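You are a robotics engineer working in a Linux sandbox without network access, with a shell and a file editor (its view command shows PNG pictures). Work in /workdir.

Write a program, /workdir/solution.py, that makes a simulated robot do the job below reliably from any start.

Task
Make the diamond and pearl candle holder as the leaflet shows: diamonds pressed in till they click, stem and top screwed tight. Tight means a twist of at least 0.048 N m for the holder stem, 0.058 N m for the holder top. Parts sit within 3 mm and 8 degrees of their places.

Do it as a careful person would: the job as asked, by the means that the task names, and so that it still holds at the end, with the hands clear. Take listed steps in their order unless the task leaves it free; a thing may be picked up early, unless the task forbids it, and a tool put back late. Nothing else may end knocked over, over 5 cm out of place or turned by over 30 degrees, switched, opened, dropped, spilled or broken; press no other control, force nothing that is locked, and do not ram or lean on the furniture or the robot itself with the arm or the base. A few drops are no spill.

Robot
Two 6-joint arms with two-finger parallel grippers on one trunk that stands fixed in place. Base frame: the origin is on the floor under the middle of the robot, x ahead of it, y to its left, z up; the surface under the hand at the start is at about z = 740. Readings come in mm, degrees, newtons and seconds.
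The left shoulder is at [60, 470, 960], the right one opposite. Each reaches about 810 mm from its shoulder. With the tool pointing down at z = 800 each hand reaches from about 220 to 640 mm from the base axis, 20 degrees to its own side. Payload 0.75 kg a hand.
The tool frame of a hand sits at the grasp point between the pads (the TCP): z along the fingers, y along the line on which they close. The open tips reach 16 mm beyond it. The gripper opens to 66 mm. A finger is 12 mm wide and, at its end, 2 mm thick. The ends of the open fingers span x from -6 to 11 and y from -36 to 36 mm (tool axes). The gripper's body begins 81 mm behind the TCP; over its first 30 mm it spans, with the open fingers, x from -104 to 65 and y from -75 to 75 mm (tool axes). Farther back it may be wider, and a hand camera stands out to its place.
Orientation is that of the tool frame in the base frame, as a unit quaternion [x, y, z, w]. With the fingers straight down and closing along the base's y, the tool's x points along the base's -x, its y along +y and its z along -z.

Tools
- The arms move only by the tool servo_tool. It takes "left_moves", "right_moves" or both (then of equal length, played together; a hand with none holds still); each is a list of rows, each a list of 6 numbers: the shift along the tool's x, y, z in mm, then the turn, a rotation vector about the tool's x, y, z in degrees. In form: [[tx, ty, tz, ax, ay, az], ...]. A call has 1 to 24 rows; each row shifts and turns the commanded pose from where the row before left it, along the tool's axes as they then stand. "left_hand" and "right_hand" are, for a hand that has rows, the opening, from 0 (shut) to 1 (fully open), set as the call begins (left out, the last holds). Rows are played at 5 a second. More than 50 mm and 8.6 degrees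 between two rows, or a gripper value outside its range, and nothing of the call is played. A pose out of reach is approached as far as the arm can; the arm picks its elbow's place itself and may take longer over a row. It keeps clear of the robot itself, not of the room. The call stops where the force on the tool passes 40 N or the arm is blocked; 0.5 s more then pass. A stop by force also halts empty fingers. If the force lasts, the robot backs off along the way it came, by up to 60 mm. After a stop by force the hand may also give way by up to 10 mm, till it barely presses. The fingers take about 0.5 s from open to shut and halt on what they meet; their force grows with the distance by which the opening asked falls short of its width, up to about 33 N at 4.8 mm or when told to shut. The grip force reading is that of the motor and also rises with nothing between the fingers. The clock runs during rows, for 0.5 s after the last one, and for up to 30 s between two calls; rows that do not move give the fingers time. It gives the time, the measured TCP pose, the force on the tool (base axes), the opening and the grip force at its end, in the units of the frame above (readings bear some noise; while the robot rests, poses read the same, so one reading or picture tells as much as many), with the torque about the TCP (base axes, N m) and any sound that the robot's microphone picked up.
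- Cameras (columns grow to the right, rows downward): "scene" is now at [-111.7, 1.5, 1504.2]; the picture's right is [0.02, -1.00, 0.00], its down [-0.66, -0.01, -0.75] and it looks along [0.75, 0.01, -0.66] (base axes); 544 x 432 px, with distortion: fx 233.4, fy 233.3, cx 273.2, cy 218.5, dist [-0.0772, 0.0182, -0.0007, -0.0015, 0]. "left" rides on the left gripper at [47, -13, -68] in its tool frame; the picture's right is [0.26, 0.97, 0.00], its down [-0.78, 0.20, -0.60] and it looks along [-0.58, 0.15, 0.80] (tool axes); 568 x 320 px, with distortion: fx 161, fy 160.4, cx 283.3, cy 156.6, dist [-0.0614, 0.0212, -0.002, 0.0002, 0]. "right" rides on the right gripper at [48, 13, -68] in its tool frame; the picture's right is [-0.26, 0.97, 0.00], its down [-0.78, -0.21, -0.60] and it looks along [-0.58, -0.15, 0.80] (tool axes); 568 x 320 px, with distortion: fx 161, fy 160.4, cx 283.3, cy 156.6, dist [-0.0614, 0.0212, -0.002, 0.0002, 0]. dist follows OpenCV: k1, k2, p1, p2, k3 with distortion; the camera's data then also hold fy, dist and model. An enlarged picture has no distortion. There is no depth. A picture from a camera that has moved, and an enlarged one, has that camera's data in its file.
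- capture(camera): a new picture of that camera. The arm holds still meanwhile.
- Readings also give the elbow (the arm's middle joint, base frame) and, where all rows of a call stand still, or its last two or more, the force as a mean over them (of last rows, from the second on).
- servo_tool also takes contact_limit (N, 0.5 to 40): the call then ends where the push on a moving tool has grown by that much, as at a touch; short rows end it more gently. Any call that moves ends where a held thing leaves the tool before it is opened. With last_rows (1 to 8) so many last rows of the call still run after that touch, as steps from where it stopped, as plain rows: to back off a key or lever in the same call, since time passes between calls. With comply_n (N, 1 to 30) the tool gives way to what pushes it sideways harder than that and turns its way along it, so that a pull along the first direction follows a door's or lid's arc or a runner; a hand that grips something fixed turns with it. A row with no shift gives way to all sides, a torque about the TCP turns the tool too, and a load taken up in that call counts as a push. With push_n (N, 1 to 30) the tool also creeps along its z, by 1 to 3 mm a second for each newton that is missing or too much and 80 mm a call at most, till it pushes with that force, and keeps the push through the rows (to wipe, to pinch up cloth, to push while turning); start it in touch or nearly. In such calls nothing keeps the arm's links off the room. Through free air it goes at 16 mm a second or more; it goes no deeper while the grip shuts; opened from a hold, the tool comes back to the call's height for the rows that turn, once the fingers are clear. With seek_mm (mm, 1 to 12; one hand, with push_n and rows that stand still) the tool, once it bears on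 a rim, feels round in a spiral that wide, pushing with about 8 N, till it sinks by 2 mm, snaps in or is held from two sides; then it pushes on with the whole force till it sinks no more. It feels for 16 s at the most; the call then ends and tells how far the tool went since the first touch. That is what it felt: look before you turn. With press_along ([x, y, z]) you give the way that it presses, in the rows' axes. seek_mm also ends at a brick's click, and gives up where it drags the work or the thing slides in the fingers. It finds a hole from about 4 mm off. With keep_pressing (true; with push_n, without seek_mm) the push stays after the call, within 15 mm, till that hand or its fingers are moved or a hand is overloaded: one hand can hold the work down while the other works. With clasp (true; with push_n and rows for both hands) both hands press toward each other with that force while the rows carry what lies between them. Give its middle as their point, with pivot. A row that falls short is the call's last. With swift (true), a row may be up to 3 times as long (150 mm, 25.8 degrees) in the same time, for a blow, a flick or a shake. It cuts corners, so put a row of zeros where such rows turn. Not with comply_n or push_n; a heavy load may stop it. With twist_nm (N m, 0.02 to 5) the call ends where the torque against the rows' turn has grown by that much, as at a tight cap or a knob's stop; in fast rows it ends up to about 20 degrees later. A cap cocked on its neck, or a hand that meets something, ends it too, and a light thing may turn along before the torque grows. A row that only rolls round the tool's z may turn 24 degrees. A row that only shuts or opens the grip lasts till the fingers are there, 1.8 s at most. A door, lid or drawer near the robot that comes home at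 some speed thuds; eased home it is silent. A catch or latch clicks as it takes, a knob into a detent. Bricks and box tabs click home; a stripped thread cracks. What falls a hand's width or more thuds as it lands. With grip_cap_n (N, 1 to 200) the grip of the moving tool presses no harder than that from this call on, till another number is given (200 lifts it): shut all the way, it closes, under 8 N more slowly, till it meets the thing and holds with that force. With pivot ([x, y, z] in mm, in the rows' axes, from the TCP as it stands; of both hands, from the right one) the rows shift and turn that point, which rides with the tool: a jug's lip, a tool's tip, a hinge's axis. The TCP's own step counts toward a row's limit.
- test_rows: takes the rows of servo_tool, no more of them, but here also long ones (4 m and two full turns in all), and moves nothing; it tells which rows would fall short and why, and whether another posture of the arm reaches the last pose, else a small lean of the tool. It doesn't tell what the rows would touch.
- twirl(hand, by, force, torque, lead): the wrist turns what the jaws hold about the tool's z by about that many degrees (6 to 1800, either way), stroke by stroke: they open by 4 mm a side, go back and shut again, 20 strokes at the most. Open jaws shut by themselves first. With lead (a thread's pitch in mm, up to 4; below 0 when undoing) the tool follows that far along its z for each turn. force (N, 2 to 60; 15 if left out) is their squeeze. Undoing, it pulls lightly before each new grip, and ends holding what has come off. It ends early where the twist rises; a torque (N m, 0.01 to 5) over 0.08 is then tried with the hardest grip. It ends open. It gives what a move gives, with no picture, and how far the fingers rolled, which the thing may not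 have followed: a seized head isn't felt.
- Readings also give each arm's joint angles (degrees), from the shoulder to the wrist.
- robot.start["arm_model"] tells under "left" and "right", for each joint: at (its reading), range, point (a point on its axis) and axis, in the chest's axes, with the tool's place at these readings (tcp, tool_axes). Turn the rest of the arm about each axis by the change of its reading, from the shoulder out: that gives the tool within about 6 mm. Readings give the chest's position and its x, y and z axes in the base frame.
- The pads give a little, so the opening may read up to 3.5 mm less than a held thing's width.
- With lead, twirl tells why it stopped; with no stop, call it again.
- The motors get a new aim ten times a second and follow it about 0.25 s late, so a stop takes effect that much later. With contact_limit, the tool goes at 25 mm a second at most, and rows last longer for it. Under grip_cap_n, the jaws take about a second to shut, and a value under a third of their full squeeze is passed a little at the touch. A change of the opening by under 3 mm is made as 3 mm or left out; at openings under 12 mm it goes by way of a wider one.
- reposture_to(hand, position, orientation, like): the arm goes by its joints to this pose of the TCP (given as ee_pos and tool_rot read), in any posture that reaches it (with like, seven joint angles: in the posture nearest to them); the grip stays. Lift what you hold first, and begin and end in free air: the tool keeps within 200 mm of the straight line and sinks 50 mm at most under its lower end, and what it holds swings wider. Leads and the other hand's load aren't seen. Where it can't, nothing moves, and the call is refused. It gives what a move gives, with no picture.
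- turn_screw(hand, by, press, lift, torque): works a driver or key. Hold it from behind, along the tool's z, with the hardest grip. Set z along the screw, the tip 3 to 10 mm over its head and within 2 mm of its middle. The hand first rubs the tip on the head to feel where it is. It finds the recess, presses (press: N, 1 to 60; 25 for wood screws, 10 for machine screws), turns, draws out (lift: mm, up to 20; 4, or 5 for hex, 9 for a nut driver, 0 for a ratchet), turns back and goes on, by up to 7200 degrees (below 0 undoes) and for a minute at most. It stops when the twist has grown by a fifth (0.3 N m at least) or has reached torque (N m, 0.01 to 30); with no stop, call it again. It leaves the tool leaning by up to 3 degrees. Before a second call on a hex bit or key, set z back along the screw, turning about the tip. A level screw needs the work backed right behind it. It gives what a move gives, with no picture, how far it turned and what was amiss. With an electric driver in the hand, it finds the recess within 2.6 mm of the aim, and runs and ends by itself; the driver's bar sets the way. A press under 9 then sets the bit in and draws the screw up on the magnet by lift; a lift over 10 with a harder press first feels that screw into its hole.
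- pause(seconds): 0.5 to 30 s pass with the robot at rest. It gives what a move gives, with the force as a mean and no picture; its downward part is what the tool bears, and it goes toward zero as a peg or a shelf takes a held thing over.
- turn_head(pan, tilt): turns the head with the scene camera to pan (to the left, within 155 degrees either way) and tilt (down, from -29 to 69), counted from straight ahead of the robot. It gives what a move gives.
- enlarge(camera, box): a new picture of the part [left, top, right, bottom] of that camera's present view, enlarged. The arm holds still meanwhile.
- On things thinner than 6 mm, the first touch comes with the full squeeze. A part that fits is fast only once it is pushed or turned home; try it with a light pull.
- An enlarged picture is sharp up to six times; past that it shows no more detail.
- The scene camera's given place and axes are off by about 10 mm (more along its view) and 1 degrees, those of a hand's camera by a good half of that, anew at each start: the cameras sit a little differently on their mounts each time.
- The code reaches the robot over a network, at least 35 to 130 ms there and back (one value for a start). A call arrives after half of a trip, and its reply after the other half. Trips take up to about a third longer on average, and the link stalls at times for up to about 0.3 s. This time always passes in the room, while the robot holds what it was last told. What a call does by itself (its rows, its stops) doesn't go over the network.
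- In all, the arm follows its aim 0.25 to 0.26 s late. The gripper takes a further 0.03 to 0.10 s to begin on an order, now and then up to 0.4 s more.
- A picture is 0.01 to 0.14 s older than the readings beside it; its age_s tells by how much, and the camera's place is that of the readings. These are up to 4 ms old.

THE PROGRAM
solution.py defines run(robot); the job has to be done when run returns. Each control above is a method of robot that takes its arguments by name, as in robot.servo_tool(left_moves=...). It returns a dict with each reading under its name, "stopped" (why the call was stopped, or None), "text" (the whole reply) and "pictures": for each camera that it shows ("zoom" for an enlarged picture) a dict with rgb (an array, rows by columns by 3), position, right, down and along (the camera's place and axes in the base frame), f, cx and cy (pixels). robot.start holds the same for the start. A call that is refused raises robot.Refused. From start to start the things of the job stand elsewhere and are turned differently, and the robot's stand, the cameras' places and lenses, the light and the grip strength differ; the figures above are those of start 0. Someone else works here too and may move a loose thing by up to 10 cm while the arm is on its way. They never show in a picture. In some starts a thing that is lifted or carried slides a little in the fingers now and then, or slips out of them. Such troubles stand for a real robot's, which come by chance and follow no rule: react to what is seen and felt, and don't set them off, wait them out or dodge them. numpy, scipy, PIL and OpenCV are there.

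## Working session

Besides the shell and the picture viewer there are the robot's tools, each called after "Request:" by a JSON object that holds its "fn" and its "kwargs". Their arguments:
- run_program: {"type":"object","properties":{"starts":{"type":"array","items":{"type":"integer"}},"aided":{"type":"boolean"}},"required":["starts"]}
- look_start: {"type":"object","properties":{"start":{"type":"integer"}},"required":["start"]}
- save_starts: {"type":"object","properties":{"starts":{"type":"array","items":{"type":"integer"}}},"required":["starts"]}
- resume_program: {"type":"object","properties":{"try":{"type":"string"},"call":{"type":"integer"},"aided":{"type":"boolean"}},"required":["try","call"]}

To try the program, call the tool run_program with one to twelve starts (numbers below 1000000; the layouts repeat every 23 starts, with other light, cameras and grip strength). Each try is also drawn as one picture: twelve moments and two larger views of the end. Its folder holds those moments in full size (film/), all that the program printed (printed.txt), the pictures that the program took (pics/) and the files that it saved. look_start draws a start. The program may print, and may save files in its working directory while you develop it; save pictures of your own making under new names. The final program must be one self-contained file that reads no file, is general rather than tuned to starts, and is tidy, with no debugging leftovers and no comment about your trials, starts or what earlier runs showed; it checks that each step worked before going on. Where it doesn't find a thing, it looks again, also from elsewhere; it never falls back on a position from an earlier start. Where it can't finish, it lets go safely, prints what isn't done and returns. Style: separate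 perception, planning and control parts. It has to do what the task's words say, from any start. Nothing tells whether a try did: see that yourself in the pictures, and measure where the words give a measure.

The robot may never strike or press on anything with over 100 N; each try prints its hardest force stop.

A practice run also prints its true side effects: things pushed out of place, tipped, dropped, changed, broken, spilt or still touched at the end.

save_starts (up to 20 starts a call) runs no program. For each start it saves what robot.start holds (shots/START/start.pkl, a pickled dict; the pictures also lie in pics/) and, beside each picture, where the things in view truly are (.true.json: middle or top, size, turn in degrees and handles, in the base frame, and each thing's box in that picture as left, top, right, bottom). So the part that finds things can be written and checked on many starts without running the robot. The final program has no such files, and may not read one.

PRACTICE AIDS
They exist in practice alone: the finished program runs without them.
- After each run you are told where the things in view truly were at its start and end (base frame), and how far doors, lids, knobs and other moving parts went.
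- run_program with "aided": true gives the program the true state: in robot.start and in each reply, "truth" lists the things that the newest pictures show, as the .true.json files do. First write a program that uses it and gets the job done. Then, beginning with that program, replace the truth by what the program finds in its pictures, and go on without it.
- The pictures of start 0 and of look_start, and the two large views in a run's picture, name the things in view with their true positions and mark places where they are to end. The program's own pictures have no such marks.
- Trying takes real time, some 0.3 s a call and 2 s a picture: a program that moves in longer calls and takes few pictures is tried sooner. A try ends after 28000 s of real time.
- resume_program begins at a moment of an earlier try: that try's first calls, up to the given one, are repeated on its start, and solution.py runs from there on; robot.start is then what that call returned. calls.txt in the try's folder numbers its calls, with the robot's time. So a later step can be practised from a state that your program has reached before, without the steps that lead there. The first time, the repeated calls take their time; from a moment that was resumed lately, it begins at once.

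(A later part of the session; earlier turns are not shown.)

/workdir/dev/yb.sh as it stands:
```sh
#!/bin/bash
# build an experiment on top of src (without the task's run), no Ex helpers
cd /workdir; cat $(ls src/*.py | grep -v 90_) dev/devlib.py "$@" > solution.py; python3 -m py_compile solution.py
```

Request:
{"fn": "run_program", "kwargs": {"starts": [0,8,11,13,18,12], "aided": true}}

```text
start 0: the program ran to its end; ended at 317 s after 164 calls; force stops 0; side effects: none; picture: runs/028_start0/film.png
truly, at the start (base frame, mm): holder foot middle [524.0, -93.0, 749.0], turned 24.0 degrees; large white pearl middle [456.0, -255.0, 762.0], turned -80.0 degrees; large pink pearl middle [441.0, -326.0, 762.0], turned 176.0 degrees; large white pearl middle [522.0, -368.0, 762.0], turned -18.0 degrees; pearl band middle [602.0, -350.0, 759.0], turned -80.0 degrees; votive candle middle [540.0, -424.0, 767.0], turned 127.0 degrees; large diamond middle [506.0, 285.0, 750.0], turned -106.0 degrees; large diamond middle [474.0, 121.0, 761.0], turned -91.0 degrees; large diamond middle [344.0, 57.0, 750.0], turned -37.0 degrees; large diamond middle [486.0, 211.0, 753.0], turned 117.0 degrees; large diamond middle [423.0, 141.0, 750.0], turned -111.0 degrees; large diamond middle [523.0, 68.0, 761.0], turned -91.0 degrees; holder stem middle [584.0, 118.0, 793.0], turned -91.0 degrees; holder top middle [566.0, -268.0, 776.0], turned -34.0 degrees; pearl stand middle [535.0, -303.0, 750.0], turned -80.0 degrees; diamond stand middle [529.0, 120.0, 747.0], turned -91.0 degrees
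truly, at the end (base frame, mm): holder foot middle [524.0, -93.0, 749.0], turned 24.0 degrees; large white pearl middle [456.0, -255.0, 762.0], turned -80.0 degrees; large pink pearl middle [441.0, -326.0, 762.0], turned 176.0 degrees; large white pearl middle [522.0, -368.0, 762.0], turned -18.0 degrees; pearl band middle [602.0, -350.0, 759.0], turned -80.0 degrees; votive candle middle [540.0, -424.0, 767.0], turned 127.0 degrees; large diamond middle [506.0, 285.0, 750.0], turned -106.0 degrees; large diamond middle [474.0, 121.0, 761.0], turned -91.0 degrees; large diamond middle [344.0, 57.0, 750.0], turned -37.0 degrees; large diamond middle [486.0, 211.0, 753.0], turned 117.0 degrees; large diamond middle [423.0, 141.0, 750.0], turned -111.0 degrees; large diamond middle [523.0, 68.0, 761.0], turned -91.0 degrees; holder stem middle [584.0, 118.0, 793.0], turned -91.0 degrees; holder top middle [566.0, -268.0, 776.0], turned -34.0 degrees; pearl stand middle [535.0, -303.0, 750.0], turned -80.0 degrees

start 8: the program ran to its end; ended at 357 s after 173 calls; force stops 0; side effects: none; picture: runs/028_start8/film.png
truly, at the start (base frame, mm): holder foot middle [512.0, -13.0, 749.0], turned 90.0 degrees; large white pearl middle [647.0, -191.0, 750.0], turned -86.0 degrees; large pink pearl middle [508.0, -303.0, 762.0], turned -15.0 degrees; large white pearl middle [600.0, -383.0, 750.0], turned 141.0 degrees; pearl band middle [443.0, -361.0, 754.0], turned -73.0 degrees; votive candle middle [516.0, -408.0, 767.0], turned 157.0 degrees; large diamond middle [602.0, 287.0, 750.0], turned -83.0 degrees; large diamond middle [406.0, 227.0, 749.0], turned 176.0 degrees; large diamond middle [613.0, 157.0, 753.0], turned -30.0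 degrees; large diamond middle [494.0, 314.0, 750.0], turned -156.0 degrees; large diamond middle [454.0, 67.0, 753.0], turned -92.0 degrees; large diamond middle [595.0, 40.0, 750.0], turned 103.0 degrees; holder stem middle [575.0, 170.0, 793.0], turned -90.0 degrees; holder top middle [570.0, -152.0, 776.0], turned -44.0 degrees; diamond stand middle [520.0, 170.0, 747.0], turned -90.0 degrees; pearl stand middle [535.0, -250.0, 750.0], turned -90.0 degrees
truly, at the end (base frame, mm): holder foot middle [512.0, -13.0, 749.0], turned 90.0 degrees; large white pearl middle [647.0, -191.0, 750.0], turned -86.0 degrees; large pink pearl middle [508.0, -303.0, 762.0], turned -15.0 degrees; large white pearl middle [600.0, -383.0, 750.0], turned 141.0 degrees; pearl band middle [443.0, -361.0, 754.0], turned -73.0 degrees; votive candle middle [516.0, -408.0, 767.0], turned 157.0 degrees; large diamond middle [602.0, 287.0, 750.0], turned -83.0 degrees; large diamond middle [406.0, 227.0, 749.0], turned 176.0 degrees; large diamond middle [613.0, 157.0, 753.0], turned -30.0 degrees; large diamond middle [494.0, 314.0, 750.0], turned -156.0 degrees; large diamond middle [454.0, 67.0, 753.0], turned -92.0 degrees; large diamond middle [595.0, 40.0, 750.0], turned 103.0 degrees; holder stem middle [575.0, 170.0, 793.0], turned -90.0 degrees; holder top middle [570.0, -152.0, 776.0], turned -44.0 degrees; pearl stand middle [535.0, -250.0, 750.0], turned -90.0 degrees; diamond stand middle [520.0, 170.0, 747.0], turned -90.0 degrees

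start 11: the program ran to its end; ended at 295 s after 157 calls; force stops 0; side effects: none; picture: runs/028_start11/film.png
truly, at the start (base frame, mm): holder foot middle [463.0, 159.0, 749.0], turned 106.0 degrees; large white pearl middle [451.0, -18.0, 762.0], turned -54.0 degrees; large pink pearl middle [469.0, -225.0, 750.0], turned 172.0 degrees; large white pearl middle [525.0, -195.0, 762.0], turned 36.0 degrees; pearl band middle [436.0, -143.0, 759.0], turned -28.0 degrees; votive candle middle [605.0, -226.0, 767.0], turned 61.0 degrees; large diamond middle [326.0, 367.0, 750.0], turned 24.0 degrees; large diamond middle [412.0, 329.0, 753.0], turned 180.0 degrees; large diamond middle [465.0, 268.0, 761.0], turned -90.0 degrees; large diamond middle [504.0, 436.0, 750.0], turned 53.0 degrees; large diamond middle [515.0, 320.0, 761.0], turned -90.0 degrees; large diamond middle [515.0, 268.0, 761.0], turned -90.0 degrees; holder stem middle [575.0, 320.0, 793.0], turned -90.0 degrees; holder top middle [552.0, 25.0, 763.0], turned -148.0 degrees; diamond stand middle [520.0, 320.0, 747.0], turned -90.0 degrees
truly, at the end (base frame, mm): holder foot middle [463.0, 159.0, 749.0], turned 106.0 degrees; large white pearl middle [451.0, -18.0, 762.0], turned -54.0 degrees; large pink pearl middle [469.0, -225.0, 750.0], turned 172.0 degrees; large white pearl middle [525.0, -195.0, 762.0], turned 36.0 degrees; pearl band middle [436.0, -143.0, 759.0], turned -28.0 degrees; votive candle middle [605.0, -226.0, 767.0], turned 61.0 degrees; large diamond middle [326.0, 367.0, 750.0], turned 24.0 degrees; large diamond middle [412.0, 329.0, 753.0], turned 180.0 degrees; large diamond middle [465.0, 268.0, 761.0], turned -90.0 degrees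; large diamond middle [504.0, 436.0, 750.0], turned 53.0 degrees; large diamond middle [515.0, 320.0, 761.0], turned -90.0 degrees; large diamond middle [515.0, 268.0, 761.0], turned -90.0 degrees; holder stem middle [575.0, 320.0, 793.0], turned -90.0 degrees; holder top middle [552.0, 25.0, 763.0], turned -148.0 degrees; diamond stand middle [520.0, 320.0, 747.0], turned -90.0 degrees

start 13: the program ran to its end; ended at 334 s after 166 calls; force stops 0; side effects: none; picture: runs/028_start13/film.png
truly, at the start (base frame, mm): holder foot middle [460.0, -12.0, 749.0], turned 84.0 degrees; large white pearl middle [516.0, -180.0, 762.0], turned 163.0 degrees; large pink pearl middle [606.0, -201.0, 762.0], turned 18.0 degrees; large white pearl middle [469.0, -316.0, 751.0], turned -171.0 degrees; pearl band middle [604.0, -303.0, 758.0], turned 58.0 degrees; votive candle middle [521.0, -331.0, 767.0], turned 78.0 degrees; large diamond middle [521.0, 358.0, 750.0], turned 30.0 degrees; large diamond middle [409.0, 133.0, 750.0], turned 18.0 degrees; large diamond middle [392.0, 181.0, 749.0], turned 100.0 degrees; large diamond middle [588.0, 359.0, 750.0], turned -79.0 degrees; large diamond middle [316.0, 179.0, 750.0], turned 155.0 degrees; large diamond middle [590.0, -55.0, 750.0], turned -41.0 degrees; holder stem middle [575.0, 220.0, 793.0], turned -90.0 degrees; holder top middle [523.0, -118.0, 776.0], turned -166.0 degrees; diamond stand middle [520.0, 220.0, 747.0], turned -90.0 degrees
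truly, at the end (base frame, mm): holder foot middle [460.0, -12.0, 749.0], turned 84.0 degrees; large white pearl middle [516.0, -180.0, 762.0], turned 163.0 degrees; large white pearl middle [469.0, -316.0, 751.0], turned -171.0 degrees; pearl band middle [604.0, -303.0, 758.0], turned 58.0 degrees; votive candle middle [521.0, -331.0, 767.0], turned 78.0 degrees; large diamond middle [521.0, 358.0, 750.0], turned 30.0 degrees; large diamond middle [409.0, 133.0, 750.0], turned 18.0 degrees; large diamond middle [392.0, 181.0, 749.0], turned 100.0 degrees; large diamond middle [588.0, 359.0, 750.0], turned -79.0 degrees; large diamond middle [316.0, 179.0, 750.0], turned 155.0 degrees; holder stem middle [575.0, 220.0, 793.0], turned -90.0 degrees; holder top middle [523.0, -118.0, 776.0], turned -166.0 degrees; diamond stand middle [520.0, 220.0, 747.0], turned -90.0 degrees; pearl stand middle [535.0, -200.0, 750.0], turned -90.0 degrees

start 18: the program ran to its end; ended at 313 s after 162 calls; force stops 0; side effects: none; picture: runs/028_start18/film.png
truly, at the start (base frame, mm): holder foot middle [468.0, 21.0, 749.0], turned -87.0 degrees; large white pearl middle [662.0, -199.0, 751.0], turned -58.0 degrees; large pink pearl middle [471.0, -191.0, 762.0], turned -92.0 degrees; large white pearl middle [521.0, -324.0, 751.0], turned -9.0 degrees; pearl band middle [449.0, -322.0, 747.0], turned -125.0 degrees; votive candle middle [523.0, -230.0, 779.0], turned -132.0 degrees; large diamond middle [441.0, 339.0, 749.0], turned -4.0 degrees; large diamond middle [465.0, 220.0, 761.0], turned -90.0 degrees; large diamond middle [465.0, 168.0, 761.0], turned -90.0 degrees; large diamond middle [451.0, 361.0, 750.0], turned -55.0 degrees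; large diamond middle [624.0, 289.0, 749.0], turned 5.0 degrees; large diamond middle [575.0, 130.0, 750.0], turned -54.0 degrees; holder stem middle [575.0, 220.0, 793.0], turned -90.0 degrees; holder top middle [547.0, -144.0, 776.0], turned 180.0 degrees; diamond stand middle [520.0, 220.0, 747.0], turned -90.0 degrees; pearl stand middle [541.0, -193.0, 750.0], turned -92.0 degrees
truly, at the end (base frame, mm): holder foot middle [468.0, 21.0, 749.0], turned -87.0 degrees; large white pearl middle [662.0, -199.0, 751.0], turned -58.0 degrees; large pink pearl middle [471.0, -191.0, 762.0], turned -92.0 degrees; large white pearl middle [521.0, -324.0, 751.0], turned -9.0 degrees; pearl band middle [449.0, -322.0, 747.0], turned -125.0 degrees; votive candle middle [523.0, -230.0, 779.0], turned -132.0 degrees; large diamond middle [441.0, 339.0, 749.0], turned -4.0 degrees; large diamond middle [465.0, 220.0, 761.0], turned -90.0 degrees; large diamond middle [465.0, 168.0, 761.0], turned -90.0 degrees; large diamond middle [451.0, 361.0, 750.0], turned -55.0 degrees; large diamond middle [624.0, 289.0, 749.0], turned 5.0 degrees; large diamond middle [575.0, 130.0, 750.0], turned -54.0 degrees; holder stem middle [575.0, 220.0, 793.0], turned -90.0 degrees; holder top middle [547.0, -144.0, 776.0], turned 180.0 degrees; diamond stand middle [520.0, 220.0, 747.0], turned -90.0 degrees; pearl stand middle [541.0, -193.0, 750.0], turned -92.0 degrees

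start 12: the program ran to its end; ended at 308 s after 156 calls; force stops 0; side effects: none; picture: runs/028_start12/film.png
truly, at the start (base frame, mm): holder foot middle [534.0, 18.0, 749.0], turned -158.0 degrees; large white pearl middle [632.0, -184.0, 762.0], turned -9.0 degrees; large pink pearl middle [612.0, -328.0, 750.0], turned -150.0 degrees; large white pearl middle [531.0, -251.0, 762.0], turned -112.0 degrees; pearl band middle [551.0, -358.0, 747.0], turned -95.0 degrees; votive candle middle [451.0, -340.0, 758.0], turned 6.0 degrees; large diamond middle [519.0, 352.0, 750.0], turned 168.0 degrees; large diamond middle [499.0, 118.0, 750.0], turned -153.0 degrees; large diamond middle [341.0, 136.0, 750.0], turned 103.0 degrees; large diamond middle [604.0, 340.0, 749.0], turned -13.0 degrees; large diamond middle [515.0, 220.0, 761.0], turned -90.0 degrees; large diamond middle [551.0, 119.0, 750.0], turned 61.0 degrees; holder stem middle [575.0, 220.0, 793.0], turned -90.0 degrees; holder top middle [577.0, -105.0, 776.0], turned -21.0 degrees; diamond stand middle [520.0, 220.0, 747.0], turned -90.0 degrees; pearl stand middle [534.0, -186.0, 750.0], turned -88.0 degrees
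truly, at the end (base frame, mm): holder foot middle [534.0, 18.0, 749.0], turned -158.0 degrees; large white pearl middle [632.0, -184.0, 762.0], turned -9.0 degrees; large pink pearl middle [612.0, -328.0, 750.0], turned -150.0 degrees; large white pearl middle [531.0, -251.0, 762.0], turned -112.0 degrees; pearl band middle [551.0, -358.0, 747.0], turned -95.0 degrees; votive candle middle [451.0, -340.0, 758.0], turned 6.0 degrees; large diamond middle [583.0, 398.0, 750.0], turned 164.0 degrees; large diamond middle [499.0, 118.0, 750.0], turned -153.0 degrees; large diamond middle [341.0, 136.0, 750.0], turned 103.0 degrees; large diamond middle [604.0, 340.0, 749.0], turned -13.0 degrees; large diamond middle [515.0, 220.0, 761.0], turned -90.0 degrees; large diamond middle [551.0, 119.0, 750.0], turned 61.0 degrees; holder stem middle [575.0, 220.0, 793.0], turned -90.0 degrees; holder top middle [577.0, -105.0, 776.0], turned -21.0 degrees; diamond stand middle [520.0, 220.0, 747.0], turned -90.0 degrees; pearl stand middle [534.0, -186.0, 750.0], turned -88.0 degrees
```

```bash
cd /workdir
cut -c1-170 runs/028_start8/o.txt; for s in 0 11 13 18 12; do grep -E "fingers|landmark|res|stand'" runs/028_start$s/o.txt | cut -c1-200; done
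```

```text
leaflet (array([687.2,  -0.4, 740. ]), 0.0, np.float64(224.00000000000003))
fingers left 0.59 220 [ 1.55 -1.8   0.07 -2.11 -1.8   3.59]
fingers left 0.87 163 [-0.54  0.63 -0.28  3.53  5.   11.92]
stand left 0.98 167 [ 0.95 -1.46  0.61  3.94 -9.22  0.77]
stand left 0.97 145 [-0.86  0.33 -0.84 -3.27 -3.63 -4.97]
stand left 0.95 154 [0.02 0.01 0.04 0.16 0.4  0.71]
stand left 0.95 163 [ 0.2  -0.43  0.08  2.2  -0.78  1.08]
stand left 0.94 149 [ 0.29  0.05  0.13 -0.63 -0.21 -0.54]
stand left 0.95 152 [ 0.39  0.17  0.11 -0.5   0.04  0.07]
stand left 0.96 148 [-0.02  0.    0.06  0.16 -0.38  0.81]
fingers right 0.52 130 [ 0.32 -2.89  8.25 -6.16  3.34 17.59]
fingers right 0.66 271 [ 0.94  0.77  0.5   1.85  2.46 -3.42]
stand right 0.88 141 [-3.95 -1.07  4.63  6.01 -7.18  1.9 ]
stand right 0.85 149 [ 2.29 -2.38 -0.33 11.43  7.79 12.13]
stand right 0.76 132 [-0.06  0.    0.05  0.31 -0.8   0.14]
stand right 0.89 172 [ 0.08 -0.16 -0.06 -0.49  0.5  -0.8 ]
stand right 0.81 195 [ 0.09  0.07  0.06  0.41 -0.46  1.22]
stand right 0.91 166 [-0.04 -0.15 -0.02  0.32  0.3  -0.47]
stand right 0.79 174 [-0.13  0.14 -0.08  0.29 -0.07 -0.22]
('mount', 'scene') [ 0.93  0.35 -0.31  7.47  3.31 -7.77]
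('offsets', 'left') [-1.05 -0.11  0.06  1.76  1.8  -1.99]
('bend', 'left') [ 0.    0.   -0.01 -0.03 -0.01  0.  ]
('mount', 'left') [-0.22  0.1   0.04 -4.72 -4.04 11.62]
('offsets', 'right') [ 0.23  0.01  0.1   0.72 -0.55  5.63]
('bend', 'right') [ 0.   -0.01 -0.01 -0.09 -0.15  0.  ]
('mount', 'right') [ 0.07 -0.34  0.2   1.63  0.01 -4.63]
('landmark', 7) [ 535.02 -245.74   90.47]
('landmark', 8) [517.2  172.46   0.55]
res [1.1, 1.4, 2.3, 1.4, 2.0, 1.9, 3.5, 1.6, 2.7, 1.2, 4.3, 1.2, 1.8, 1.1, 1.2, 2.6, 1.4, 1.7] cpu 3.56014101 t 151.1
[('pearl stand', [535.0, -250.0, 750.0], -90.0), ('diamond stand', [520.0, 170.0, 747.0], -90.0)]
cpu 10.012515182
fingers left 0.6 224 [ 0.36 -1.38 -0.67 -3.32 -0.36  2.98]
fingers right 0.57 245 [-1.24 -1.33  1.04 -6.11 -4.73 -0.08]
fingers right 0.76 213 [ 0.82  0.47 -0.03  6.59  2.13  4.69]
('landmark', 7) [ 537.61 -303.38   99.63]
('landmark', 8) [530.23 116.48 178.88]
res [2.3, 2.3, 7.7, 1.5, 1.3, 2.2, 1.1, 1.2, 2.2, 1.1, 2.8, 1.3, 1.2, 1.3, 1.9, 2.8, 2.8, 10.4] cpu 3.287653793 t 127.9
[('pearl stand', [535.0, -303.0, 750.0], -80.0)]
fingers left 0.68 224 [ 0.69 -1.53 -0.09  4.04 -8.75  2.66]
fingers right 0.62 165 [ 0.05 -2.94  7.74 -7.29  1.61 11.61]
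('landmark', 7) [533.69 -94.64   0.61]
('landmark', 8) [516.32 326.01   1.31]
res [0.7, 52.7, 4.7, 2.9, 18.1, 4.4, 6.3, 3.6, 4.6, 7.1, 73.1, 0.9, 2.2, 1.5, 1.0, 1.1, 0.9, 1.5] cpu 2.994564317 t 103.2
[('diamond stand', [520.0, 320.0, 747.0], -90.0)]
fingers left 0.63 230 [ 0.11 -1.01 -1.35 -5.36 -4.67  1.01]
fingers right 0.54 126 [ 1.26 -2.3  10.6  -6.76 -1.49 18.75]
fingers right 0.82 294 [ 0.61  0.    0.65  1.96  8.72 -5.8 ]
('landmark', 7) [ 548.05 -196.29   90.5 ]
('landmark', 8) [529.52 220.24 180.55]
res [1.0, 1.0, 5.6, 1.3, 1.5, 3.3, 1.9, 1.7, 1.7, 1.8, 4.4, 4.6, 1.1, 0.9, 1.0, 1.2, 1.6, 2.1] cpu 3.221707612 t 125.7
[('diamond stand', [520.0, 220.0, 747.0], -90.0), ('pearl stand', [535.0, -200.0, 750.0], -90.0)]
fingers left 0.71 258 [ 1.11 -0.1  -0.86  1.18  3.97 -0.13]
fingers right 0.6 162 [ 1.05 -2.9   7.76 -3.18  4.87 12.96]
('landmark', 7) [ 537.95 -193.56   88.17]
('landmark', 8) [ 519.24  220.79 -180.08]
res [1.8, 1.0, 4.8, 1.4, 1.1, 1.4, 1.1, 2.4, 2.1, 1.0, 65.5, 1.2, 1.4, 1.5, 1.1, 0.8, 2.0, 1.5] cpu 3.101624259 t 112.8
[('diamond stand', [520.0, 220.0, 747.0], -90.0), ('pearl stand', [541.0, -193.0, 750.0], -92.0)]
fingers left 0.7 260 [ 0.07 -0.87 -0.66 -2.36 -2.28 -2.42]
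fingers right 0.62 206 [-0.03 -0.95  0.31  3.17  2.38  7.31]
('landmark', 7) [ 532.94 -190.34   91.49]
('landmark', 8) [522.32 217.78 179.49]
res [2.7, 1.8, 4.1, 1.2, 1.5, 1.9, 1.1, 3.2, 1.5, 2.6, 2.8, 1.5, 1.2, 2.0, 1.9, 4.2, 1.6, 2.5] cpu 3.254245954 t 123.0
[('diamond stand', [520.0, 220.0, 747.0], -90.0), ('pearl stand', [534.0, -186.0, 750.0], -88.0)]
```

```bash
cd /workdir; ls src dev runs | head -150; wc -l src/*
```

```text
dev:
cam.py
devlib.py
e1.py
e10.py
e11.py
e12.py
e13.py
e14.py
e15.py
e16.py
e17.py
e18.py
e19.py
e2.py
e20.py
e21.py
e3.py
e4.py
e5.py
e6.py
e7.py
e8.py
e9.py
ex.py
fit2.py
fit3.py
fit4.py
fit5.py
fitcal.py
kin.py
lib.py
mk.sh
servo.py
t1.py
t10.py
t11.py
t2.py
t3.py
t4.py
t5.py
t6.py
t7.py
t8.py
t9.py
tile.py
xb.sh
xlib.py
yb.sh

runs:
002_start0
003_start0
004_start0
005_start2
005_start7
006_start2
007_start2
008_start2
009_start11
009_start2
009_start3
010_start2
010_start3
010_start7
011_start2
012_start2
013_start2
014_start2
014_start3
014_start8
015_start3
016_start3
017_start3
018_start3
019_start3
020_start3
021_start3
022_start3
023_start3
024_start3
025_start3
026_start3
027_start0
027_start1
027_start10
027_start11
027_start13
027_start16
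027_start18
027_start4
027_start5
027_start6
028_start0
028_start11
028_start12
028_start13
028_start18
028_start8

src:
00_head.py
10_geometry.py
15_hand.py
20_vision.py
22_parts.py
25_calibration.py
30_survey.py
40_routes.py
50_arm.py
60_rig.py
   15 src/00_head.py
  182 src/10_geometry.py
   54 src/15_hand.py
  278 src/20_vision.py
   21 src/22_parts.py
  138 src/25_calibration.py
   92 src/30_survey.py
  123 src/40_routes.py
  177 src/50_arm.py
   99 src/60_rig.py
 1179 total
```

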